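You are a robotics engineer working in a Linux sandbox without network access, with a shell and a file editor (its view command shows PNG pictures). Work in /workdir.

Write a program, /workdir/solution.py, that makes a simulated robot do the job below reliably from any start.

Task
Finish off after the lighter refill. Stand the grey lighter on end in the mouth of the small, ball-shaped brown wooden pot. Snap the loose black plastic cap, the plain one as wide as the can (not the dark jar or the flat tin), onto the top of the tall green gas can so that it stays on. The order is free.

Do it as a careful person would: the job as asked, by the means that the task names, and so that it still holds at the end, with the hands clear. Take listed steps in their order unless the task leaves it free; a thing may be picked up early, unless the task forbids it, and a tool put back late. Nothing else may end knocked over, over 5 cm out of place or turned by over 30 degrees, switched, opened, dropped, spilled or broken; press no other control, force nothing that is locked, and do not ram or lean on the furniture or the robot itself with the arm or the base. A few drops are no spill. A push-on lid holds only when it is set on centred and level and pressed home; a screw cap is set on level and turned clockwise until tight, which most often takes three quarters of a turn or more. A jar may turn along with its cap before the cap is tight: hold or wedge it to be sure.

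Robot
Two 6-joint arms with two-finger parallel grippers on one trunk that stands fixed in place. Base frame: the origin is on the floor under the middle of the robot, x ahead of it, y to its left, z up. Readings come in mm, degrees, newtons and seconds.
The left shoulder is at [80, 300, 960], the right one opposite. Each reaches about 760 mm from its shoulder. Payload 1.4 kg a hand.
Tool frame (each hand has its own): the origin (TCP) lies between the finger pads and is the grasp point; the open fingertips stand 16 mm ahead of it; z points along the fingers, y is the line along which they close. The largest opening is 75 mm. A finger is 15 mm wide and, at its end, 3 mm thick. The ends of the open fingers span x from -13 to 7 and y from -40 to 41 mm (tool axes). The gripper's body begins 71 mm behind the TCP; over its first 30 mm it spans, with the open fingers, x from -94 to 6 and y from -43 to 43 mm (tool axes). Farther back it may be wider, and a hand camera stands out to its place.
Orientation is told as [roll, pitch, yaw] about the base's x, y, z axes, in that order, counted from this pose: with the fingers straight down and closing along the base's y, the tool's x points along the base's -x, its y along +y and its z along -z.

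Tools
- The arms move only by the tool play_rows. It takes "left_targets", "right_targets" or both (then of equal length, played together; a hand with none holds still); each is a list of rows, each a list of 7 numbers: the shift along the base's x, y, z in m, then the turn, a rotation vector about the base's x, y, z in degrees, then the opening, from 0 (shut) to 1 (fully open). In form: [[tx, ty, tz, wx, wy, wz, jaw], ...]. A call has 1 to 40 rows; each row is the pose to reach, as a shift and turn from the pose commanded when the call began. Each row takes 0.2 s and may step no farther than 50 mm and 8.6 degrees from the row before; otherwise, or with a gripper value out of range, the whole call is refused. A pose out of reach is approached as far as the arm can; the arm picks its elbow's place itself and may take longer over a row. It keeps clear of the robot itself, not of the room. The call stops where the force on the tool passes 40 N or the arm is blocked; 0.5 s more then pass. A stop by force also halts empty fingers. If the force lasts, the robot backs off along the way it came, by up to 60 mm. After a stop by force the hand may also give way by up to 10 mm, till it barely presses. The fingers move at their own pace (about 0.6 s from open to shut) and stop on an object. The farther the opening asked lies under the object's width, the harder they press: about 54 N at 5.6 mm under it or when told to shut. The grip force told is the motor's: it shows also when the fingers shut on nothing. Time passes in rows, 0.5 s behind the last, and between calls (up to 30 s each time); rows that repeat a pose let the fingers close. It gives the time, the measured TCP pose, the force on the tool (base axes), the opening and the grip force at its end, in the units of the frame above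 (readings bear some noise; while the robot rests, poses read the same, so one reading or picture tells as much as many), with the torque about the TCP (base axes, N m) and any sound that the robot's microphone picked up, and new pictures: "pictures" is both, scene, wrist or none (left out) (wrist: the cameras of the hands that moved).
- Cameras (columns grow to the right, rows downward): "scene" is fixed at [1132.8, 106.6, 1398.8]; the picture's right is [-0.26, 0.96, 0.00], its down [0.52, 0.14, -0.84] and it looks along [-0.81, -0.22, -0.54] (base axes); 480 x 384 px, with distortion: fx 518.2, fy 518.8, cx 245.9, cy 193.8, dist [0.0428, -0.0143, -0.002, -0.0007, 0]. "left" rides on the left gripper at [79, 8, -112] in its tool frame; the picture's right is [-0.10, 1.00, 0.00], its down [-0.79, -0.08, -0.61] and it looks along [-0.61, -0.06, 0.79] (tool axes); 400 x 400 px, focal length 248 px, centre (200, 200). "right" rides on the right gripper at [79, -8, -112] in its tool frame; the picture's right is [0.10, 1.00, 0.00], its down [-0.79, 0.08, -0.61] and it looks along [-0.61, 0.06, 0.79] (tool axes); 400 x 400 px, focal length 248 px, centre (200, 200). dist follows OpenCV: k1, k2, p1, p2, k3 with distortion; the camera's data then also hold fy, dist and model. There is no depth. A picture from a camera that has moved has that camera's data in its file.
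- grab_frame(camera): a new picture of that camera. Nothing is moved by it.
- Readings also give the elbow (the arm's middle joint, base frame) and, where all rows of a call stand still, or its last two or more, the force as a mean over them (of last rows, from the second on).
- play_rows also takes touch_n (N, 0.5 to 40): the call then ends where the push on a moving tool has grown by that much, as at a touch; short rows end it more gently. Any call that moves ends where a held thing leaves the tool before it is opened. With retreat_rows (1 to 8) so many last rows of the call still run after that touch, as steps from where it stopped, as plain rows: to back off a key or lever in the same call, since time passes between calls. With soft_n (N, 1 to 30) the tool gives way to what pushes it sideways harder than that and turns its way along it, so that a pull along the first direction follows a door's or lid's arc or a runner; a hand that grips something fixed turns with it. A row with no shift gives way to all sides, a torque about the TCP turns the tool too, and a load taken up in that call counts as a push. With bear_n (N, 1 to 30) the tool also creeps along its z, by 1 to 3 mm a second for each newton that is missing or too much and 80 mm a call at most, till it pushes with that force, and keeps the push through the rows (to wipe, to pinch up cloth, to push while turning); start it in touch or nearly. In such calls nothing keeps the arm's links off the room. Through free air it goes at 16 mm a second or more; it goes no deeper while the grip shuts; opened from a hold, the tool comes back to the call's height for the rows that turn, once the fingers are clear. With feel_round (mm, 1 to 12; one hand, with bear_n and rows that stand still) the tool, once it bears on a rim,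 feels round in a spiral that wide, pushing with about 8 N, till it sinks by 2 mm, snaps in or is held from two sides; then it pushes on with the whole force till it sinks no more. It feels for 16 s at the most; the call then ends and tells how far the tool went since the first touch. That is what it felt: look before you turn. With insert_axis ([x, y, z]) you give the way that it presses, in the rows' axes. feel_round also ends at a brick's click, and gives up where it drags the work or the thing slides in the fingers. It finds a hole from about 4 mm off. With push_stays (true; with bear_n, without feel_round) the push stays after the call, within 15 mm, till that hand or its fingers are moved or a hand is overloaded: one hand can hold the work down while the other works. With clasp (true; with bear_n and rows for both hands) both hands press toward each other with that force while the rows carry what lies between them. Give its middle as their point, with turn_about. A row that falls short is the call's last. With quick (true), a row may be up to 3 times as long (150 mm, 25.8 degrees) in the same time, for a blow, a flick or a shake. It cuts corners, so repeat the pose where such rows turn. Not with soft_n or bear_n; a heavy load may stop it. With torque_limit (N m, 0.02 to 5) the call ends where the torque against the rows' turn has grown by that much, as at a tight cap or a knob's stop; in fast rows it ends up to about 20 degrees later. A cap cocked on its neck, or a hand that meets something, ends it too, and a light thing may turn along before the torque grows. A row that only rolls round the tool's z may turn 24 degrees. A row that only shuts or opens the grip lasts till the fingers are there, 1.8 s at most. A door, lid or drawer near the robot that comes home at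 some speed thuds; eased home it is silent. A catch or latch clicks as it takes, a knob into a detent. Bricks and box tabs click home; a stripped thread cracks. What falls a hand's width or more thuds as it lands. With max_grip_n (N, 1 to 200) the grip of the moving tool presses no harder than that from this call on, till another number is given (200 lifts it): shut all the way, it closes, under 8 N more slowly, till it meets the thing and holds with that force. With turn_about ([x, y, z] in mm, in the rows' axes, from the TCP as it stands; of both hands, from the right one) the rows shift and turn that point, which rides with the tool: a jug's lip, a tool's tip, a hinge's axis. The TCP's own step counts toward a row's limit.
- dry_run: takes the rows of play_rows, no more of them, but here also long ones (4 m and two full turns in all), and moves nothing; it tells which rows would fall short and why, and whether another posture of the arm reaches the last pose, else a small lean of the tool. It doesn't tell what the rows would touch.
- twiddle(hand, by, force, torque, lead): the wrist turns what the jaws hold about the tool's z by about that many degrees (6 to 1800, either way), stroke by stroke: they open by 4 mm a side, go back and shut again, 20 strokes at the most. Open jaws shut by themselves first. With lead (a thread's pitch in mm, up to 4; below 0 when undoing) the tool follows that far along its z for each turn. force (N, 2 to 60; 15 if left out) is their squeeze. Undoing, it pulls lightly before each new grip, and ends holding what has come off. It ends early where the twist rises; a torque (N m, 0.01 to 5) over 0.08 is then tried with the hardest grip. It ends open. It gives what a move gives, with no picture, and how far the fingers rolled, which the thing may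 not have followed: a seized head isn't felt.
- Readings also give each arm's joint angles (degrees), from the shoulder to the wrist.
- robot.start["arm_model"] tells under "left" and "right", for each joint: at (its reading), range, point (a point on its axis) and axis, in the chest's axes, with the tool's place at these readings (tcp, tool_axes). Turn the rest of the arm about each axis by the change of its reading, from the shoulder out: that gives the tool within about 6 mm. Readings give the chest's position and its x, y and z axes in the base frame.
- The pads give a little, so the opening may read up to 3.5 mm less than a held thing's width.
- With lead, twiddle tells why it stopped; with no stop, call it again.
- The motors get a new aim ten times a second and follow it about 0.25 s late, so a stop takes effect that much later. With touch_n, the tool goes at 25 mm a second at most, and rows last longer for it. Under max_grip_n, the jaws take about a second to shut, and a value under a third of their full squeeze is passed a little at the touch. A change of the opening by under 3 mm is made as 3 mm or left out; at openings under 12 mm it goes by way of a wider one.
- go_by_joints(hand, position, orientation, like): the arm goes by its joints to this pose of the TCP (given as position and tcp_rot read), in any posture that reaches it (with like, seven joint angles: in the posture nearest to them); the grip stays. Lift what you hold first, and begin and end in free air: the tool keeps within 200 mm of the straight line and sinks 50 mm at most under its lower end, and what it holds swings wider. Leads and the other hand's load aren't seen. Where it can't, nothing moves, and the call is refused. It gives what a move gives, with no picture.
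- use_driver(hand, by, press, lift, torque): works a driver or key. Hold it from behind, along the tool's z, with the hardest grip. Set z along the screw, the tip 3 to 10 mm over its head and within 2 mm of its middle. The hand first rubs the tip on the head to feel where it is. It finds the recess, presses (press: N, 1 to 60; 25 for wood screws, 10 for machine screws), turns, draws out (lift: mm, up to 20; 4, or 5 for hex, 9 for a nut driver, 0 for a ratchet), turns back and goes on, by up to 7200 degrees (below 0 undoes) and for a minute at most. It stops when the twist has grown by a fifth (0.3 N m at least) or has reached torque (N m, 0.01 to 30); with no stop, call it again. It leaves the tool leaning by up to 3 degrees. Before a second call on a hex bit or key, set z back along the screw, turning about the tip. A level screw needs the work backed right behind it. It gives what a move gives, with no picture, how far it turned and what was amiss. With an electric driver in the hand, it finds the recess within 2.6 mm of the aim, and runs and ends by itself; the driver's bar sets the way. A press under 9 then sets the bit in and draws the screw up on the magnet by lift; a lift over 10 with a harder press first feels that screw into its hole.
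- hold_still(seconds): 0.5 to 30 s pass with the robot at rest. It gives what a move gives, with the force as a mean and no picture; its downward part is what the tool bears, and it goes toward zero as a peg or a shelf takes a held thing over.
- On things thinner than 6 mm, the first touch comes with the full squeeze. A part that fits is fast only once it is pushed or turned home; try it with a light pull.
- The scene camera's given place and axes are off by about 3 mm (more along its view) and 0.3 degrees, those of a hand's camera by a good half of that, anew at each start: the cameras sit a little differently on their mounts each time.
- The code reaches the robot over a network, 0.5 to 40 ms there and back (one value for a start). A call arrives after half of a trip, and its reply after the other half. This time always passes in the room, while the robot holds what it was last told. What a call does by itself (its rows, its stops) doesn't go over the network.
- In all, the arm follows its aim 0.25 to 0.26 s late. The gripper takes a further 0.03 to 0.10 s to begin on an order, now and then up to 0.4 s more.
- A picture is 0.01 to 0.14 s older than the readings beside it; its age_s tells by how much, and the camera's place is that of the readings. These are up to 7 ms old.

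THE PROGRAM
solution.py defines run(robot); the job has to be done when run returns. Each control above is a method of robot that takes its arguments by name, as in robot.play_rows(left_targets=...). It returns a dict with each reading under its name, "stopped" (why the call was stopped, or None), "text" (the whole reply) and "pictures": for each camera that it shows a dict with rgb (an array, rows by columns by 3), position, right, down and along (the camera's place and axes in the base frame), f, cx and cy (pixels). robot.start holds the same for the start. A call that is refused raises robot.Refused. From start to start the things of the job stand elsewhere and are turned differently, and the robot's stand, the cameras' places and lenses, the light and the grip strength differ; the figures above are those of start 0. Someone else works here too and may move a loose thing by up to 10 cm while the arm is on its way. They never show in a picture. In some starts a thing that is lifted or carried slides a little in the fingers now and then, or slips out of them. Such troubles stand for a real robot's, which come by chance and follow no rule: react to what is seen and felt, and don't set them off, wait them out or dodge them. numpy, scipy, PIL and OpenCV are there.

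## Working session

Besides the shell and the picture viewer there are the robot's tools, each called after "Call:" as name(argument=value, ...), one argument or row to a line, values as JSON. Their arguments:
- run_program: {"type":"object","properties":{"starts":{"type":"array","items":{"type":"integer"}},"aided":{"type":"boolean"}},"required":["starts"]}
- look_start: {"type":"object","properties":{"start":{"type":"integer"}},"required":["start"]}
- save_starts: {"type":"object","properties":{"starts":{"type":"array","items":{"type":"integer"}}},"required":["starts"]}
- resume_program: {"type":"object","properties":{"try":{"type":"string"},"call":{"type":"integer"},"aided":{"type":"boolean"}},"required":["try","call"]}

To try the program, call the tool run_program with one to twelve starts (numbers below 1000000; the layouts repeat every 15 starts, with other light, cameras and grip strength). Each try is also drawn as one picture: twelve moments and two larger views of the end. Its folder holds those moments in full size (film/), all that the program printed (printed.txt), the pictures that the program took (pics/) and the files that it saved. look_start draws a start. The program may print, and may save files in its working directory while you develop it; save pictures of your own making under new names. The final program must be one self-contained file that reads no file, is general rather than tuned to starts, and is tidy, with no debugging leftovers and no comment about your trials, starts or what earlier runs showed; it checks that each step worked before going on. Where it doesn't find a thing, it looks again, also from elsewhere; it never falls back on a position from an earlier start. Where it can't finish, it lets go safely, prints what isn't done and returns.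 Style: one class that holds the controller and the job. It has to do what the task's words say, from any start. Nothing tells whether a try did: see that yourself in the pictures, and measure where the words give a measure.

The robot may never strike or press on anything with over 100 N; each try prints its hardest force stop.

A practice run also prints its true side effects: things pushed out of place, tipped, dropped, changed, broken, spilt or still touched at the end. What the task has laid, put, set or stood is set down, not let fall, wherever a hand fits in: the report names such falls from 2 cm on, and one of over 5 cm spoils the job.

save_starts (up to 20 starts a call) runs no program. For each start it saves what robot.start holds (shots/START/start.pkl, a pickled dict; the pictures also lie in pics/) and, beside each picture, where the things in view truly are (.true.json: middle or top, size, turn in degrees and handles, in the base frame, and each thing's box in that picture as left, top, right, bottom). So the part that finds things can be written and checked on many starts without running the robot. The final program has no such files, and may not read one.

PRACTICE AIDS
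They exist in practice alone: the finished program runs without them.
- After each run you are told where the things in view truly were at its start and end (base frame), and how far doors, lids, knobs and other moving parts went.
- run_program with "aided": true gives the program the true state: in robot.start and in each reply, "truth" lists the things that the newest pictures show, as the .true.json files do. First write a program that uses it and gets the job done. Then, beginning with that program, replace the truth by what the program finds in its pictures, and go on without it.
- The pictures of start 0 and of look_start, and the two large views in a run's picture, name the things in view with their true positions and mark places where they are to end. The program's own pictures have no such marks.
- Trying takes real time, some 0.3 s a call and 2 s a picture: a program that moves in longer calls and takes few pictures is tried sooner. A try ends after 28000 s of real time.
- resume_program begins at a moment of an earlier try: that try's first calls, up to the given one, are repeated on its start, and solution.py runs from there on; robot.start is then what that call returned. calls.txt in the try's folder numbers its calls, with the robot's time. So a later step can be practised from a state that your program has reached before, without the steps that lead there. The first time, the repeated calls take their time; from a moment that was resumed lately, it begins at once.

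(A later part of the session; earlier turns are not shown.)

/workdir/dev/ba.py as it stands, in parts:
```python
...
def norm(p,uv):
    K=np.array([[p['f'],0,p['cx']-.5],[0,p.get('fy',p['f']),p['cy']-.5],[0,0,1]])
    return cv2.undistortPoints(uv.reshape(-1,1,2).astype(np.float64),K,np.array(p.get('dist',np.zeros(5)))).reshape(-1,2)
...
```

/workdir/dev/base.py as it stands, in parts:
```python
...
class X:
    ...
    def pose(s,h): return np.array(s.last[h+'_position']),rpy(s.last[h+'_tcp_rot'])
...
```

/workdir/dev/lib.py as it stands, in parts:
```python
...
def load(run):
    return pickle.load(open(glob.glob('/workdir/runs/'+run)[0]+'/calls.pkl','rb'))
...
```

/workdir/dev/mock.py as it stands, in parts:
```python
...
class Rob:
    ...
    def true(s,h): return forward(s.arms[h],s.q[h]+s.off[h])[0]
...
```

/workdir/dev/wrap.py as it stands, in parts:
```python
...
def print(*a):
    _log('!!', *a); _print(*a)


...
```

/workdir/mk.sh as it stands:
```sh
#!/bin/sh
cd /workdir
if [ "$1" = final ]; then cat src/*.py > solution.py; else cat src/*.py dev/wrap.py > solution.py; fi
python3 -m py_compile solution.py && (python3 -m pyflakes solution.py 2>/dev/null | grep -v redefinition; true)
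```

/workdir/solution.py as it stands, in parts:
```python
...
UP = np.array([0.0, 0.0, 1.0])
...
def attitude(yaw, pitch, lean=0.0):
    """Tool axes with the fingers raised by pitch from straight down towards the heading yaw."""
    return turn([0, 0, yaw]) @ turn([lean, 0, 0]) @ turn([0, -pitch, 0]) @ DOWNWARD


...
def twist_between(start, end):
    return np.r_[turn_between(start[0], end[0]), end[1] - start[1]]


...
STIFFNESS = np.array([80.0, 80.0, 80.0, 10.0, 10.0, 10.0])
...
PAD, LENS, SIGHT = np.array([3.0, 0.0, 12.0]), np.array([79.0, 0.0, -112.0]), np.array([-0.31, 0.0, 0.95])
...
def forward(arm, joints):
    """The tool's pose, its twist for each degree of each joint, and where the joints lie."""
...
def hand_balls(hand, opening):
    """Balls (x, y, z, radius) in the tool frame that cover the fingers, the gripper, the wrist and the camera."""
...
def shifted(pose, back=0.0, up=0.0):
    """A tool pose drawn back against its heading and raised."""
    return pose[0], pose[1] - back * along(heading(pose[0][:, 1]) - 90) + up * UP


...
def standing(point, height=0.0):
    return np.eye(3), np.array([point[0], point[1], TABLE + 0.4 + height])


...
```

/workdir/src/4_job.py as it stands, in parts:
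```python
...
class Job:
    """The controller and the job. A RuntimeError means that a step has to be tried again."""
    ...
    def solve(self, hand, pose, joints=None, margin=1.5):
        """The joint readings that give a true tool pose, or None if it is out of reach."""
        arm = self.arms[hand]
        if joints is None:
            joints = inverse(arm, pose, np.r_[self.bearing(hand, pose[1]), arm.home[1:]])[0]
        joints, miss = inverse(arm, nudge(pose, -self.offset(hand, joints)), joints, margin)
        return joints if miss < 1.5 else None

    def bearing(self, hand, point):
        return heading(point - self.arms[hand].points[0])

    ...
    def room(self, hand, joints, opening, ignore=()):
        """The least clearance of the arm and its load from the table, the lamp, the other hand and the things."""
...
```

Call:
resume_program(
  try="048_start776843",
  call=50,
  aided=true,
)

```text
start 776843: the program ran to its end; ended at 91 s after 15 calls; force stops 0; side effects: butane can is still touched; picture: runs/049_start776843/film.png
truly, at the start (base frame, mm): pocket lighter middle [478.0, 45.0, 768.0], turned -85.0 degrees; small wooden pot middle [653.0, -243.0, 784.0], turned -151.0 degrees; butane can middle [499.0, 113.0, 857.0], turned -75.0 degrees; square file middle [433.0, 267.0, 763.0], turned -65.0 degrees; mechanical pencil middle [499.0, 219.0, 764.0], turned -48.0 degrees; steel micro spatula middle [465.0, 155.0, 762.0], turned 6.0 degrees; stubby screwdriver middle [562.0, 221.0, 770.0], turned 14.0 degrees; ballpoint pen middle [566.0, 215.0, 765.0], turned -94.0 degrees; clipper lever middle [604.0, 291.0, 767.0], turned to -0.0 degrees (shut 0.0, open 360.0); nail clipper middle [605.0, 293.0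, 765.0], turned -109.0 degrees; brass spacer middle [618.0, 331.0, 764.0], turned 16.0 degrees; thick filling nozzle middle [450.0, 78.0, 767.0], turned 0.0 degrees; chewing gum pack middle [617.0, 234.0, 764.0], turned -39.0 degrees; splitter lead middle [580.0, 142.0, 764.0]; splitter lead middle [588.0, 138.0, 764.0]; splitter socket middle [552.0, 97.0, 765.0], turned 82.0 degrees
truly, at the end (base frame, mm): pocket lighter middle [478.0, 45.0, 768.0], turned -85.0 degrees; small wooden pot middle [653.0, -243.0, 784.0], turned -151.0 degrees; butane can middle [499.0, 114.0, 858.0], turned -75.0 degrees; can cap middle [498.0, 113.0, 960.0], turned 10.0 degrees; thick filling nozzle middle [450.0, 78.0, 767.0], turned 0.0 degrees; splitter socket middle [552.0, 97.0, 765.0], turned 82.0 degrees; steel micro spatula middle [465.0, 155.0, 762.0], turned 6.0 degrees; splitter socket middle [565.0, 95.0, 765.0], turned 88.0 degrees; paper tissue strip middle [480.0, 26.0, 761.0], its own corners [[427.0, -143.0, 760.0], [523.0, -143.0, 760.0], [545.0, 196.0, 771.0], [440.0, 179.0, 762.0]], 100% lying open; splitter lead middle [580.0, 142.0, 764.0]; thin gold ring middle [583.0, 118.0, 762.0], turned 19.0 degrees; splitter lead middle [588.0, 138.0, 764.0]; push pin middle [488.0, 4.0, 765.0], turned 76.0 degrees; wrapped plaster middle [569.0, 40.0, 760.0], its own corners [[546.0, -1.0, 760.0], [611.0, 59.0, 760.0], [611.0, 59.0, 760.0], [531.0, 23.0, 761.0]], 100% lying open; mechanical pencil middle [499.0, 219.0, 764.0], turned -48.0 degrees; gold cluster ring middle [599.0, 108.0, 763.0], turned 53.0 degrees
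truly, parts that move: clipper lever turns from 0 (shut) to 360 (open) degrees: -0 at the start, -0 to -0 on the way, -0 at the end; torch button slides from 0 (shut) to 2 (open) mm: -0 at the start, -0 to -0 on the way, -0 at the end
[(0, 2), (0, 2)] tissue 1 can [501, 111, 858] 0 103.0 dz [0, 1]   
[(6, 6), (15, 11), (0, 2), (-3, 2), (-3, 2)] tissue 1 can [501, 111, 858] 0 104.0 dz [10, 2]   
" tissue 0 can [501, 110, 857] 0 102.0 dz [8, 2]  snap 
" tissue 0 can [500, 110, 857] 1 102.0 dz [13, 1]   
" tissue 0 can [499, 111, 857] 0 102.0 dz [12, 1]   
" tissue 1 can [500, 113, 859] 1 102.0 dz [5, 2]   
" tissue 0 can [499, 114, 858] 1 102.0 dz [7, 3]
```

```bash
cd /workdir; python3 dev/mkh2.py 048_start776843 50 "[[(0,2),(0,2)]]+[[(7,7),(18,13),(0,2),(-3,2),(-3,2)]]*10+[[(7,7),(17,12),(17,12),(0,2),(-3,2),(-3,2)]]*6+[[(7,0),(17,0),(0,0),(-3,0),(-3,0)]]*8"
```

```text
(no output)
```

Call:
resume_program(
  try="048_start776843",
  call=50,
  aided=true,
)

```text
start 776843: the program ran to its end; ended at 119 s after 51 calls; force stops 0; side effects: butane can is still touched; picture: runs/050_start776843/film.png
truly, at the start (base frame, mm): pocket lighter middle [478.0, 45.0, 768.0], turned -85.0 degrees; small wooden pot middle [653.0, -243.0, 784.0], turned -151.0 degrees; butane can middle [499.0, 113.0, 857.0], turned -75.0 degrees; square file middle [433.0, 267.0, 763.0], turned -65.0 degrees; mechanical pencil middle [499.0, 219.0, 764.0], turned -48.0 degrees; steel micro spatula middle [465.0, 155.0, 762.0], turned 6.0 degrees; stubby screwdriver middle [562.0, 221.0, 770.0], turned 14.0 degrees; ballpoint pen middle [566.0, 215.0, 765.0], turned -94.0 degrees; clipper lever middle [604.0, 291.0, 767.0], turned to -0.0 degrees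 (shut 0.0, open 360.0); nail clipper middle [605.0, 293.0, 765.0], turned -109.0 degrees; brass spacer middle [618.0, 331.0, 764.0], turned 16.0 degrees; thick filling nozzle middle [450.0, 78.0, 767.0], turned 0.0 degrees; chewing gum pack middle [617.0, 234.0, 764.0], turned -39.0 degrees; splitter lead middle [580.0, 142.0, 764.0]; splitter lead middle [588.0, 138.0, 764.0]; splitter socket middle [552.0, 97.0, 765.0], turned 82.0 degrees
truly, at the end (base frame, mm): pocket lighter middle [478.0, 45.0, 768.0], turned -85.0 degrees; small wooden pot middle [653.0, -243.0, 784.0], turned -151.0 degrees; butane can middle [497.0, 114.0, 857.0], turned -75.0 degrees; can cap middle [497.0, 112.0, 959.0], turned 10.0 degrees; thick filling nozzle middle [450.0, 78.0, 767.0], turned -1.0 degrees; splitter socket middle [552.0, 97.0, 765.0], turned 82.0 degrees; splitter socket middle [565.0, 95.0, 765.0], turned 88.0 degrees; paper tissue strip middle [480.0, 26.0, 761.0], its own corners [[427.0, -143.0, 760.0], [522.0, -143.0, 760.0], [546.0, 194.0, 770.0], [442.0, 179.0, 762.0]], 100% lying open; splitter lead middle [580.0, 142.0, 764.0]; thin gold ring middle [583.0, 118.0, 762.0], turned 19.0 degrees; splitter lead middle [588.0, 138.0, 764.0]; push pin middle [488.0, 4.0, 765.0], turned 76.0 degrees; mechanical pencil middle [499.0, 219.0, 764.0], turned -48.0 degrees; wrapped plaster middle [569.0, 40.0, 760.0], its own corners [[546.0, -1.0, 760.0], [611.0, 59.0, 760.0], [611.0, 59.0, 760.0], [531.0, 23.0, 761.0]], 100% lying open; gold cluster ring middle [599.0, 108.0, 763.0], turned 53.0 degrees; stubby screwdriver middle [562.0, 221.0, 770.0], turned 14.0 degrees
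truly, parts that move: clipper lever turns from 0 (shut) to 360 (open) degrees: -0 at the start, -0 to -0 on the way, -0 at the end
[(0, 2), (0, 2)] tissue 1 can [501, 111, 858] 0 103.0 dz [0, 2]   
[(7, 7), (18, 13), (0, 2), (-3, 2), (-3, 2)] tissue 1 can [501, 110, 857] 0 102.0 dz [10, 1]  snap 
" tissue 1 can [499, 111, 857] 1 102.0 dz [13, 1]   
" tissue 1 can [499, 113, 859] 1 101.0 dz [6, 3]   
" tissue 0 can [498, 114, 858] 1 102.0 dz [7, 3]   
" tissue 0 can [498, 115, 859] 1 102.0 dz [11, 4]   
" tissue 0 can [499, 115, 860] 1 102.0 dz [11, 4]   
" tissue 0 can [500, 118, 859] 1 102.0 dz [10, 4]   
" tissue 1 can [501, 116, 858] 1 102.0 dz [5, 3]   
" tissue 1 can [503, 114, 859] 1 102.0 dz [9, 3]   
" tissue 1 can [500, 117, 857] 0 102.0 dz [-5, 2] stopped in row 3 (right hand): the arm was blocked; the commanded pose is now the measured one  SHORT
[(7, 7), (17, 12), (17, 12), (0, 2), (-3, 2), (-3, 2)] tissue 0 can [499, 116, 857] 0 102.0 dz [-7, 1] stopped in row 3 (right hand): the arm was blocked; the commanded pose is now the measured one  SHORT
" tissue 0 can [498, 116, 857] 0 102.0 dz [-7, 2] stopped in row 3 (right hand): the arm was blocked; the commanded pose is now the measured one  SHORT
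" tissue 0 can [497, 117, 857] 0 102.0 dz [-7, 2] stopped in row 3 (right hand): the arm was blocked; the commanded pose is now the measured one  SHORT
" tissue 0 can [497, 117, 857] 0 102.0 dz [-7, 2] stopped in row 3 (right hand): the arm was blocked; the commanded pose is now the measured one  SHORT
" tissue 0 can [496, 118, 857] 1 102.0 dz [-6, 1] stopped in row 3 (right hand): the arm was blocked; the commanded pose is now the measured one  SHORT
" tissue 0 can [496, 118, 857] 1 102.0 dz [-7, 2] stopped in row 3 (right hand): the arm was blocked; the commanded pose is now the measured one  SHORT
[(7, 0), (17, 0), (0, 0), (-3, 0), (-3, 0)] tissue 0 can [495, 116, 857] 1 102.0 dz [-1, 1]   
" tissue 0 can [496, 115, 857] 1 102.0 dz [2, 1]   
" tissue 0 can [496, 115, 857] 1 102.0 dz [0, 1]   
" tissue 0 can [496, 115, 857] 1 102.0 dz [-5, 1]   
" tissue 0 can [496, 115, 857] 1 102.0 dz [0, 1]   
" tissue 0 can [497, 114, 857] 1 102.0 dz [2, 0]   
" tissue 1 can [497, 114, 857] 1 102.0 dz [-1, 0]   
" tissue 0 can [497, 114, 857] 1 102.0 dz [-1, 1]
```

```bash
cd /workdir; for d in runs/047_*; do echo $d; cut -c1-420 $d/printed.txt | head -5; done; cat dev/mkx.py | head -50
```

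```text
runs/047_start450015
E! 18/4/7; E 0/0/0; G 2/1/0; A 0/0/0; E 0/0/0; G 1/1/3; A 4/2/4; E 20/7/0; G 10/1/0; A 6/1/0; E 5/0/0; G 4/0/1; A 12/1/1; E 5/3/0; G 13/10/1; A 19/2/5; E 18/4/3; G 2/6/3; A 0/0/0; E 1/0/0; G 9/4/2
runs/047_start734512
E! 0/1/0; E 0/0/0; G 7/1/1; A 7/1/1; E 1/0/0; G 10/2/1; A 6/5/2; E 12/10/14; G 21/5/9; A 1/0/0; E 0/0/0; G 0/0/0; A 0/0/0; E 0/0/0; G 0/0/0; A 0/1/0; E 0/1/0; G 0/1/0; A 1/1/0; E 0/0/0; G 0/0/0
runs/047_start776843
E? 0/0/0; G! 9/1/1; A 3/1/0; E 5/5/1; G 2/1/1; A 6/25/6; E the can is not where it was; RuntimeError('the left arm cannot reach')
runs/047_start882178
G! 7/4/1; A 1/0/0; E 2/1/2; G 2/4/18; A 7/2/1; E the left arm was stopped: stopped in row 2 (left hand): the force on t; G 11/16/3; A 10/7/0; E 4/4/0; G 1/0/0; A 3/1/0; E 2/3/1; G 4/1/1; A 30/5/12; E 6/8/5; G the left arm was stopped: stopped in row 2 (left hand): the force on t; A 4/1/0; E 2/2/0; G 6/4/1; A 1/2/0; E 3/6/0
"""mkx.py "{name:(gap,[forces])}" n : aided repeated-tap experiment (cap only)"""
import sys,glob
open('/workdir/solution.py','w').write(''.join(open(f).read() for f in sorted(glob.glob('/workdir/src/*.py')))+f'\nVARIANTS={sys.argv[1]}\nCOUNT={sys.argv[2]}\n'+'''
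class X(Job):
    def truth(self):
        T={t['name']:t for t in self.robot.grab_frame(camera='scene')['truth']}
        return np.array(T['paper tissue strip']['own_corners'])[:,:2],np.array(T['butane can']['centre'][:2]),T['butane can']['yaw']
    def press_cap(self):
        can, top, hand = self.places['can'][1], CAP_SEAT + CAP_HEIGHT, 'left'
        pitch = self.pitches_over_can(hand, range(16, 62, 3), (top + 1, top + 26), 0)[0]
        axes, tip = attitude(self.bearing(hand, can), pitch), np.array([5.0, 0.0, 16.0])
        over=lambda h:(axes, self.places['can'][1] + (top + h) * UP - axes @ tip)
        check=lambda:self.watch(hand,'can')
        self.travel(hand, shifted(over(25), 30), TABLE + 240); self.check_cap(hand); self.set_jaw(hand, 0); self.move(hand, over(18), mm=12)
        names=list(VARIANTS); k0=int(abs(self.robot.start['pictures']['scene']['position'][0]*10)); a=self.truth(); out=[]
        try:
            for k in range(COUNT):
              try:
                name=names[(k+k0)%len(names)] if self.snapped else names[1+(k+k0)%(len(names)-1)]; gap,forces,up=VARIANTS[name]; was=self.snapped
                self.assume('can',self.places['can'],4); check(); self.move(hand, over(max(gap,5)), mm=6); self.settle(hand, lambda: over(max(gap,5)), check, tip, (2.5, 2, 2.5))
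                clear=self.joints(hand)
                if gap<5: self.move(hand, over(gap), mm=2)
                joints, here = self.joints(hand), self.tool(hand)
                jacobian = forward(self.arms[hand], joints)[1]
                sink = np.degrees(jacobian[5] + np.radians(np.cross(jacobian[:3].T, here[0] @ tip))[:, 2]) / 1000
                self.drive(hand, [joints - np.degrees(sink * f / STIFFNESS) for f in forces] + ([self.aside(hand, clear, up * UP)] if up else [clear, self.aside(hand, clear, 12 * UP)]), quick=True)
                self.robot.hold_still(seconds=1); b=self.truth()
                out.append(f'{name}{"" if was else "!" if self.snapped else "?"} {np.linalg.norm(a[0]-b[0],axis=1).max():.0f}/{np.linalg.norm(a[1]-b[1]):.0f}/{abs(b[2]-a[2]):.0f}'); a=b
              except RuntimeError as e: out.append(name+' '+str(e)[:70]); a=self.truth(); self.move(hand, over(15), mm=8)
        except Exception as e: out.append(repr(e))
        print('; '.join(out)); self.snapped=True
    def run(self):
        self.observe('scene', ['can', 'pot', 'cap', 'torch']); self.persist(self.advance_cap)
def run(robot): X(robot).run()
''')
```

```bash
cd /workdir; python3 dev/mkh2.py 048_start776843 50 "[[(7,0),(17,0),(0,0),(-3,0),(-3,0)]]*14"
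```

```text
(no output)
```

Call:
resume_program(
  try="048_start776843",
  call=50,
  aided=true,
)

```text
start 776843: the program ran to its end; ended at 101 s after 29 calls; force stops 2, the hardest at 40 N; side effects: butane can is still touched; picture: runs/051_start776843/film.png
truly, at the start (base frame, mm): pocket lighter middle [478.0, 45.0, 768.0], turned -85.0 degrees; small wooden pot middle [653.0, -243.0, 784.0], turned -151.0 degrees; butane can middle [499.0, 113.0, 857.0], turned -75.0 degrees; square file middle [433.0, 267.0, 763.0], turned -65.0 degrees; mechanical pencil middle [499.0, 219.0, 764.0], turned -48.0 degrees; steel micro spatula middle [465.0, 155.0, 762.0], turned 6.0 degrees; stubby screwdriver middle [562.0, 221.0, 770.0], turned 14.0 degrees; ballpoint pen middle [566.0, 215.0, 765.0], turned -94.0 degrees; clipper lever middle [604.0, 291.0, 767.0], turned to -0.0 degrees (shut 0.0, open 360.0); nail clipper middle [605.0, 293.0, 765.0], turned -109.0 degrees; brass spacer middle [618.0, 331.0, 764.0], turned 16.0 degrees; thick filling nozzle middle [450.0, 78.0, 767.0], turned 0.0 degrees; chewing gum pack middle [617.0, 234.0, 764.0], turned -39.0 degrees; splitter lead middle [580.0, 142.0, 764.0]; splitter lead middle [588.0, 138.0, 764.0]; splitter socket middle [552.0, 97.0, 765.0], turned 82.0 degrees
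truly, at the end (base frame, mm): pocket lighter middle [478.0, 45.0, 768.0], turned -85.0 degrees; small wooden pot middle [653.0, -243.0, 784.0], turned -151.0 degrees; butane can middle [500.0, 112.0, 857.0], turned -75.0 degrees; can cap middle [499.0, 111.0, 959.0], turned 10.0 degrees; splitter socket middle [552.0, 97.0, 765.0], turned 82.0 degrees; splitter socket middle [565.0, 95.0, 765.0], turned 88.0 degrees; paper tissue strip middle [482.0, 19.0, 762.0], its own corners [[428.0, -144.0, 760.0], [524.0, -142.0, 760.0], [562.0, 144.0, 772.0], [461.0, 171.0, 769.0]], 98% lying open; splitter lead middle [580.0, 142.0, 764.0]; thin gold ring middle [583.0, 118.0, 762.0], turned 19.0 degrees; splitter lead middle [588.0, 138.0, 764.0]; wrapped plaster middle [568.0, 41.0, 760.0], its own corners [[546.0, 0.0, 760.0], [610.0, 61.0, 760.0], [610.0, 61.0, 760.0], [531.0, 23.0, 762.0]], 100% lying open; push pin middle [487.0, 5.0, 765.0], turned 76.0 degrees; gold cluster ring middle [599.0, 108.0, 763.0], turned 53.0 degrees; mechanical pencil middle [499.0, 219.0, 764.0], turned -48.0 degrees; stubby screwdriver middle [562.0, 221.0, 770.0], turned 14.0 degrees; gold signet ring middle [618.0, 109.0, 763.0], turned -91.0 degrees
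truly, parts that move: clipper lever turns from 0 (shut) to 360 (open) degrees: -0 at the start, -0 to -0 on the way, -0 at the end
[(7, 0), (17, 0), (0, 0), (-3, 0), (-3, 0)] tissue 0 can [500, 111, 857] 0 102.0 dz [4, 0]  snap 
[(7, 0), (17, 0), (0, 0), (-3, 0), (-3, 0)] tissue 11 can [500, 111, 857] 0 102.0 dz [9, 0]   
[(7, 0), (17, 0), (0, 0), (-3, 0), (-3, 0)] tissue 6 can [501, 111, 857] 1 102.0 dz [11, 0]   
[(7, 0), (17, 0), (0, 0), (-3, 0), (-3, 0)] tissue 14 can [501, 111, 857] 1 102.0 dz [10, 1]   
[(7, 0), (17, 0), (0, 0), (-3, 0), (-3, 0)] tissue 9 can [501, 112, 857] 1 102.0 dz [-8, 1] stopped in row 3 (left hand): the force on the tool passed its limit at 40 N (the readings are from after the stop); the commanded pose is now the measured one  
[(7, 0), (17, 0), (0, 0), (-3, 0), (-3, 0)] tissue 3 can [501, 112, 857] 1 102.0 dz [4, 1]   
[(7, 0), (17, 0), (0, 0), (-3, 0), (-3, 0)] tissue 7 can [500, 112, 857] 1 102.0 dz [0, 1]   
[(7, 0), (17, 0), (0, 0), (-3, 0), (-3, 0)] tissue 5 can [500, 112, 857] 1 102.0 dz [2, 1]   
[(7, 0), (17, 0), (0, 0), (-3, 0), (-3, 0)] tissue 2 can [500, 112, 857] 1 102.0 dz [1, 1]   
[(7, 0), (17, 0), (0, 0), (-3, 0), (-3, 0)] tissue 1 can [500, 112, 857] 1 102.0 dz [7, 1]   
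[(7, 0), (17, 0), (0, 0), (-3, 0), (-3, 0)] tissue 1 can [500, 112, 857] 1 102.0 dz [-7, 1] stopped in row 3 (left hand): the force on the tool passed its limit at 40 N (the readings are from after the stop); the commanded pose is now the measured one  
[(7, 0), (17, 0), (0, 0), (-3, 0), (-3, 0)] tissue 1 can [501, 112, 857] 1 102.0 dz [-3, 0]   
[(7, 0), (17, 0), (0, 0), (-3, 0), (-3, 0)] tissue 0 can [500, 112, 857] 1 102.0 dz [3, 0]   
[(7, 0), (17, 0), (0, 0), (-3, 0), (-3, 0)] tissue 0 can [500, 112, 857] 1 102.0 dz [3, 1]
```

```bash
cd /workdir; ./mk.sh final; cat dev/mock.py; cat dev/ed.py; cat > dev/br.py <<'EOF'
import sys,pickle,glob,json; sys.path.insert(0,'/workdir')
from solution import *
class R: start=pickle.load(open('/workdir/shots/0/start.pkl','rb'))
j=Job(R)
print([np.round(p).tolist() for p in forward(j.arms['right'],j.arms['right'].home)[2]], j.arms['right'].range.T.tolist())
for dx,dy in [(0,-50),(0,0),(0,50),(50,-50),(50,0),(50,50)]:
    can=np.array([499.+dx,113+dy,760]); j.places={'can':standing(can)}
    for pitch,z in ((76,110),(68,100),(62,100)):
        A=attitude(j.bearing('right',can),pitch); g=(A,can+z*UP-A@np.array([1.,0,6]))
        out=[]
        for b in (130,110,90,60,0):
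            q=j.solve('right',shifted(g,b,10*(b>0)),margin=4); out.append('-' if q is None else f'{q[2]:.0f}/{q[3]:.0f}')
        q=j.solve('right',g); pose,jac,_=forward(j.arms['right'],q)
        rise=np.degrees(jac[5]+np.radians(np.cross(jac[:3].T,pose[0]@PAD))[:,2])/1000
        t=twist_between(pose,forward(j.arms['right'],q+np.degrees(rise*12/STIFFNESS))[0])
        B=hand_balls('right',75); P=B[:,:3]@A.T+g[1]
        print(dx,dy,pitch,z,out,'12N',np.round([np.linalg.norm(t[:3]),np.linalg.norm(t[3:])]),'low',round((P[:,2]-B[:,3]).min()-760),'can room',round(j.room('right',q,75,('table','other hand'))))
names={}
for f in glob.glob('/workdir/shots/*/pics/*.true.json'):
    T=json.load(open(f)); T=T if isinstance(T,list) else T.get('things',T)
    can=next((t for t in T if t['name']=='butane can'),None)
    if not can: continue
    for t in T:
        c=t.get('centre') or t.get('top')
        if c:
            d=np.array(c[:2])-can['centre'][:2]
            if -260<d[0]<20 and -300<d[1]<60: names.setdefault(t['name'],set()).add((int(d[0]),int(d[1]),int(c[2])-760,str(t.get('size'))))
for k,v in names.items(): print(k,sorted(v)[:2],len(v))
EOF
OMP_NUM_THREADS=1 python3 dev/br.py
```

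```text
"""kinematic mock: planning test with faked vision. mock.py n seed [move]"""
from lib import *
import json,time,traceback,lib
LAY=[]
for s in range(15):
    T={}
    for f in glob.glob(f'/workdir/shots/{s}/pics/*scene*.true.json'):
        d=json.load(open(f)); d=d if isinstance(d,list) else next(v for v in d.values() if isinstance(v,list))
        T.update({t['name']:t for t in d})
    LAY.append((np.array(T['butane can']['centre'][:2],float),np.array(T['small wooden pot']['centre'][:2],float)))
class Rob:
    Refused=KeyError
    def __init__(s,lay,rng,move):
        s.start=pickle.load(open(f'/workdir/shots/{lay}/start.pkl','rb')); s.rd=dict(s.start); s.rng=rng
        s.arms={h:make_arm(s.start,h) for h in HANDS}; s.q={h:a.home.copy() for h,a in s.arms.items()}
        for a in s.arms.values(): a.limits=a.range
        s.cmd={h:forward(a,a.home)[0] for h,a in s.arms.items()}
        C=Job(s).covariance; s.off={h:rng.multivariate_normal(np.zeros(6),C[:6,:6]*.8) for h in HANDS}
        can,pot=LAY[lay]; s.edge=can[0]-69; s.held={}; s.rows=0; s.calls=0; s.snap=False; s.worst=(99,'')
        s.T={'can':standing(can),'pot':standing(pot),'cap':standing(can+[101,-163]),'torch':standing(can+[166,-96]),'lighter':lying(can+[-61,-71.5],5,LIGHTER_HALF)}
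        s.note=''
        if move:
            name=move if move in s.T else rng.choice(['can','cap','pot','lighter'])
            for _ in range(200):
                d=rng.uniform(50,100)*along(rng.uniform(0,360)); p=(turn([0,0,rng.normal()*25])@s.T[name][0],s.T[name][1]+d); c=on_axis(p,BULK[name][1]/2)
                if min(c[0],p[1][0])>s.edge+30 and all(np.hypot(*(c-on_axis(q,BULK[n][1]/2))[:2])>68 for n,q in s.T.items() if n!=name): break
            s.T[name]=p; s.note=f'{name}->{c[:2].round()}'
        s.update()
    def true(s,h): return forward(s.arms[h],s.q[h]+s.off[h])[0]
    def update(s):
        for h in HANDS:
            p=forward(s.arms[h],s.q[h])[0]; s.rd[h+'_position']=p[1]; s.rd[h+'_tcp_rot']=Rotation.from_matrix(p[0]@DOWNWARD).as_euler('xyz',degrees=True); s.rd[h+'_joint angles']=np.insert(s.q[h],2,0)
            if h in s.held: s.T[s.held[h][0]]=compose(s.true(h),s.held[h][1])
        s.rd['stopped']=None
    def hold_still(s,**k): return dict(s.rd)
    def play_rows(s,max_grip_n=None,quick=False,**k):
        (key,rows),=k.items(); h=key[:-8]; o=s.cmd[h]; s.calls+=1; s.rd['heard']=None
        assert len(rows)<=40,'too many rows'
        for r in rows:
            p=nudge(o,np.r_[r[3:6],np.array(r[:3])*1000]); t=twist_between(s.cmd[h],p); assert np.linalg.norm(t[:3])<8.6*(1+2*quick) and np.linalg.norm(t[3:])<50*(1+2*quick)
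            s.cmd[h]=p; q=inverse(s.arms[h],p,s.q[h],0)[0]; s.rows+=1
            s.q[h]=np.clip(s.q[h],q-PLAY,q+PLAY); s.update(); w=r[6]*75; tp=s.true(h)
            if h in s.held and w>GRIP_WIDTH[s.held[h][0]][0]:
                n=s.held.pop(h)[0]; P=s.T[n]
                if n=='cap' and P[1][2]>900: s.T[n]=standing(s.T['can'][1],CAP_SEAT); assert np.hypot(*(P[1]-s.T[n][1])[:2])<8
                elif abs(P[0][2,2])<.5: s.T[n]=lying(P[1],heading(P[0][:,2]),LIGHTER_HALF if n=='lighter' else CAP_RADIUS)
            elif h not in s.held and w==0:
                for n in ('cap','lighter'):
                    l=compose(invert(s.T[n]),(tp[0],tp[0]@PAD+tp[1]))[1]
                    if np.hypot(*l[:2])<14 and 0<l[2]<BULK[n][1]-3 and max_grip_n and max_grip_n<100: s.held[h]=(n,compose(invert(tp),s.T[n]))
                tip=tp[0]@[5,0,16]+tp[1]
                if quick: s.snap=True; s.rd['heard']='snap'
            s.rd[h+'_grip_width']=w=({'cap':49,'lighter':23}[s.held[h][0]] if h in s.held else w)
            B=hand_balls(h,w); B[:,:3]=B[:,:3]@tp[0].T+tp[1]
            for n in ('can','torch','pot'):
                c=clearance(B,s.T[n][1],BULK[n][0],TABLE+BULK[n][1]-(13 if n=='can' else 0))
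                if not(n=='can' and s.T['cap'][1][2]>900): s.worst=min(s.worst,(round(c),n))
        return dict(s.rd)
class M(Job):
    def look(s,camera):
        if camera=='scene': return SimpleNamespace(shapes={},hand=None,told=(np.eye(3),np.array([1133,107,1399.])))
        a=s.arms[camera]
        if a.load: a.grip=a.seat=s.robot.held[camera][1]
        return SimpleNamespace(shapes={},hand=camera,in_tool=(np.eye(3),LENS))
    def fake(s,view,name,prior):
        P=s.robot.T[name]
        if view.hand:
            l=compose(invert(s.robot.true(view.hand)),P); d=on_axis(l,BULK[name][1]/2)-LENS
            if d@SIGHT/np.linalg.norm(d)<.72 or np.linalg.norm(d)>520: return None
            P=compose(s.tool(view.hand),l)
        if name!='lighter': P=(turn([0,0,heading(prior.pose[0][:,0])-heading(P[0][:,0])])@P[0],P[1]) if abs(P[0][2,2])>.7 else P
        t=twist_between(prior.pose,P); Rr=spread(3,3,3 if name=='lighter' else 100,1,1,1) if view.hand else spread(3,3,100,4,4,4)
        K=prior.covariance@np.linalg.inv(prior.covariance+Rr); 
        return SimpleNamespace(prior=prior,twist=K@t,covariance=prior.covariance-K@prior.covariance,surprise=np.sqrt(t@np.linalg.solve(prior.covariance+Rr,t)))
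    def match(s,view,name): return SimpleNamespace(merit=1 if name=="cap" else 0,shown=1)
    def track(s,view,name):
        s.aim_camera(view); f=s.fake(view,name,s.expectation(view,name,s.places[name]))
        if f and f.surprise<6: s.learn(name,f); return True
        return False
    def search(s,view,name,*a,**k):
        s.aim_camera(view); f=s.fake(view,name,s.expectation(view,name,s.robot.T[name],anew=True))
        if f and s.holder(name) is None: s.learn(name,f); return True
        return False
def bare(view,xs,ys):
    R=CUR[0]; X,Y=np.meshgrid(xs,ys,indexing='ij'); y0=R.T['torch'][1][1]-17
    return np.minimum.reduce([X-R.edge,y0-140-Y,Y-y0+440,np.hypot(X-R.T['pot'][1][0],Y-R.T['pot'][1][1])-42]).clip(0)
CUR=[None]; lib.bare_table=bare; lib.mouth_light=lambda *a:1; lib.shoulder_hidden=lambda *a:CUR[0].T["cap"][1][2]>900
def one(a):
    i,seed,move=a; out=[]; lib.print=lambda *a:a[0]=='MOUTH' or out.append(' '.join(map(str,a)))
    R=CUR[0]=Rob(i%15,np.random.default_rng(i+1000*seed),move); j=M(R); t=time.process_time()
    try: j.run()
    except Exception: out.append(traceback.format_exc()[-500:])
    e=R.T['lighter'][1]-R.T['pot'][1]; ok=R.snap and np.hypot(*e[:2])<6 and R.T['lighter'][0][2,2]>.98
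    if not ok or out or R.worst[0]<1 or seed==0: return f'{i} {"ok" if ok else "FAIL"} {R.note} can {R.T["can"][1][:2].round()} pot {R.T["pot"][1][:2].round()} rows {R.rows} calls {R.calls} cpu {time.process_time()-t:.0f} {R.worst} {out[:3]}'
if __name__=='__main__':
    from multiprocessing import Pool
    n,seed=int(sys.argv[1]),int(sys.argv[2]); move=sys.argv[3] if len(sys.argv)>3 else None
    print('\n'.join(filter(None,Pool(2).map(one,[(i,seed,move) for i in range(n)],1))))
V='/workdir/src/2_vision.py'; J='/workdir/src/4_job.py'; A='/workdir/src/3_arm.py'; W='/workdir/dev/wrap.py'; H='/workdir/src/1_head.py'
def sub(f,a,b,n=1):
    s=open(f).read(); assert a in s,(f,a); open(f,'w').write(s.replace(a,b) if n==0 else s.replace(a,b,n))
def method(name,new,f=J,indent='    '):
    """replace a def by new text"""
    import re
    s=open(f).read(); m=re.search(r'^%sdef %s\(.*?(?=^\n(%s(def |#|@)|\n|\S)|\Z)'%(indent,name,indent),s,re.S|re.M); assert m,name
    open(f,'w').write(s[:m.start()]+new.lstrip('\n')+s[m.end()+(0 if new.strip() else 1):])
[[60.0, -300.0, 919.0], [80.0, -300.0, 960.0], [200.0, -299.0, 1196.0], [441.0, -298.0, 1123.0], [481.0, -298.0, 1049.0], [442.0, -298.0, 1014.0]] [[-148.0, 173.0], [-88.0, 118.0], [2.0, 175.0], [-88.0, 88.0], [2.0, 178.0], [-118.0, 118.0]]
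0 -50 76 110 ['150/-64', '145/-62', '140/-60', '133/-56', '117/-50'] 12N [ 24. 141.] low 45 can room 10
0 -50 68 100 ['145/-48', '140/-47', '135/-45', '128/-42', '111/-36'] 12N [ 23. 137.] low 54 can room 10
0 -50 62 100 ['140/-35', '135/-34', '130/-32', '123/-29', '106/-24'] 12N [ 22. 133.] low 69 can room 10
0 0 76 110 ['142/-61', '137/-58', '132/-56', '124/-52', '107/-46'] 12N [ 25. 148.] low 45 can room 10
0 0 68 100 ['137/-45', '132/-44', '127/-41', '119/-38', '101/-32'] 12N [ 23. 144.] low 54 can room 10
0 0 62 100 ['132/-33', '127/-31', '122/-29', '113/-26', '95/-20'] 12N [ 22. 139.] low 69 can room 10
0 50 76 110 ['133/-57', '128/-54', '122/-51', '114/-47', '96/-40'] 12N [ 25. 156.] low 45 can room 10
0 50 68 100 ['128/-42', '123/-40', '117/-37', '109/-33', '89/-26'] 12N [ 24. 152.] low 54 can room 10
0 50 62 100 ['123/-30', '118/-27', '112/-25', '103/-21', '83/-14'] 12N [ 23. 146.] low 69 can room 10
50 -50 76 110 ['140/-60', '135/-58', '130/-55', '122/-51', '105/-45'] 12N [ 25. 149.] low 45 can room 10
50 -50 68 100 ['135/-45', '130/-43', '125/-41', '117/-37', '99/-31'] 12N [ 24. 145.] low 54 can room 10
50 -50 62 100 ['131/-32', '125/-30', '120/-28', '112/-25', '93/-19'] 12N [ 22. 140.] low 69 can room 10
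50 0 76 110 ['133/-56', '127/-54', '122/-51', '113/-47', '95/-39'] 12N [ 25. 157.] low 45 can room 10
50 0 68 100 ['128/-42', '122/-39', '117/-37', '108/-33', '89/-25'] 12N [ 24. 152.] low 54 can room 10
50 0 62 100 ['122/-29', '117/-27', '111/-25', '102/-21', '82/-13'] 12N [ 23. 147.] low 69 can room 10
50 50 76 110 ['124/-52', '118/-49', '112/-47', '103/-42', '83/-33'] 12N [ 26. 165.] low 45 can room 10
50 50 68 100 ['119/-38', '113/-35', '107/-33', '97/-28', '75/-19'] 12N [ 24. 160.] low 54 can room 10
50 50 62 100 ['113/-26', '107/-23', '101/-21', '91/-16', '67/-6'] 12N [ 23. 154.] low 69 can room 10
pocket lighter [(-21, -68, 8, '[25.0, 14.0, 81.0]')] 1
butane can [(0, 0, 97, '[53.0, 53.0, 192.0]')] 1
steel micro spatula [(-34, 42, 2, '[100.0, 6.0, 4.0]')] 1
thick filling nozzle [(-49, -35, 7, '[8.0, 8.0, 13.0]')] 1
paper tissue strip [(-19, -87, 1, 'None')] 1
push pin [(-11, -110, 5, '[9.0, 9.0, 22.0]')] 1
```

```bash
cd /workdir; grep -n "right" runs/048_start776843/log.txt | tail -22 | cut -c1-230; python3 dev/sh.py 048_start776843 4 0.8 16-23
```

```text
5:== overlook ['right']
6:#2 t=6.2 play_rows right n=22  [397.7, -13.5, 994.2] [0.5, -17.6, 40.1] w 75.0 F [-2.5, -3.2, -0.6]   | miss [-1.9, 0.2, -0.7]
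7:   [3 right] track cap ok merit 0.99 m 0.99 sh 1.00 sur 1.0 tw [5.5, -2.2, -7.8] at [595.9, -49.5, 778.5]
8:   [3 right] track can ok merit 0.82 m 0.82 sh 1.00 sur 1.3 tw [-0.4, -3.8, 2.3] at [497.5, 112.9, 869.0] err [-1.5, -0.1] true [499.0, 113.0, 857.0] tilt 0
12:#4 t=11.4 play_rows right n=18  [339.9, -264.0, 959.1] [-1.0, -6.6, -0.2] w 75.0 F [3.5, 2.1, 1.8]   | miss [0.2, -0.3, 0.1]
61:#35 t=64.7 play_rows right n=29  [417.4, 33.7, 853.9] [-1.6, -73.7, 44.5] w 75.0 F [0.3, 0.2, 2.4]   | miss [-1.8, 1.0, -2.3]
62:   [36 right] track can ok merit 0.75 m 0.75 sh 1.00 sur 0.9 tw [3.4, 3.0, -0.7] at [495.0, 114.4, 869.0] err [-5.0, 2.4] true [500.0, 112.0, 857.0] tilt 0
63:#37 t=68.2 play_rows right n=13  [462.5, 71.9, 845.4] [-1.0, -74.0, 43.7] w 75.0 F [-3.2, -2.2, 1.7]   | miss [-0.4, 0.1, -0.1]
64:   [38 right] track can ok merit 0.71 m 0.71 sh 0.80 sur 2.1 tw [3.2, -0.6, 4.4] at [496.3, 114.5, 869.0] err [-3.7, 2.5] true [500.0, 112.0, 857.0] tilt 0
65:#39 t=71.3 play_rows right n=11  [505.9, 107.2, 848.6] [1.0, -73.4, 42.1] w 75.0 F [-4.1, -2.1, 1.5]   | miss [1.5, -0.1, 0.6]
66:   [40 right] track can ok merit 0.82 m 0.82 sh 0.41 sur 0.7 tw [1.5, 1.3, -0.2] at [496.5, 114.8, 869.0] err [-3.5, 2.8] true [500.0, 112.0, 857.0] tilt 0
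67:== settle ['right']
68:   [41 right] track can ok merit 0.80 m 0.80 sh 0.41 sur 0.2 tw [0.2, 0.2, -0.0] at [496.5, 114.8, 869.0] err [-3.5, 2.8] true [500.0, 112.0, 857.0] tilt 0
74:#47 t=79.5 play_rows right n=3 {'max_grip_n': 50} [506.0, 107.2, 847.2] [1.4, -73.3, 41.9] w 52.1 F [-1.7, -0.8, 1.3]   | miss [0.5, -0.4, -1.4]
77:#57 t=83.8 play_rows left n=3  [499.6, 108.4, 1006.0] [-1.6, -23.8, -20.4] w 0.0 F [0.2, -0.7, 0.1] stopped in row 3 (right hand): the arm was blocked; the commanded pose is now the measured one 
79:#61 t=86.5 play_rows right n=3 {'max_grip_n': 200} [509.3, 109.0, 853.8] [0.5, -74.6, 42.8] w 75.0 F [-0.5, -0.3, 0.0]   | miss [2.1, 1.9, 5.7]
80:#62 t=88.8 play_rows right n=9  [453.3, 53.4, 857.8] [0.9, -75.5, 42.3] w 75.0 F [2.3, 3.3, -2.6]   | miss [1.4, 0.2, 4.4]
```

View /workdir/v/a.png

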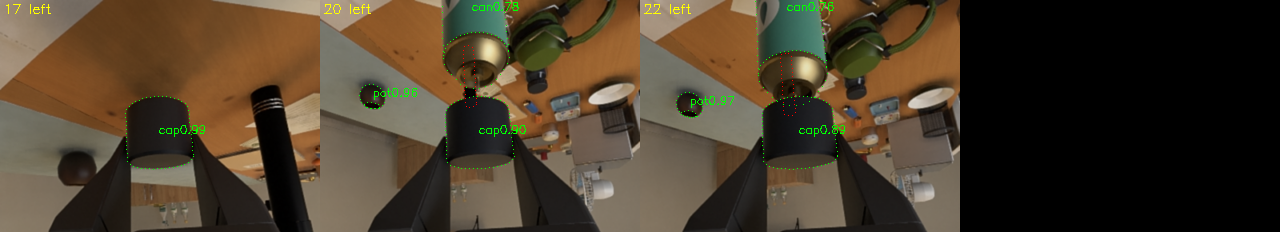

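```bash
cd /workdir; python3 dev/sh.py 048_start776843 4 0.8 36 38 40 43 45 49 50 53
```

```text
(no output)
```

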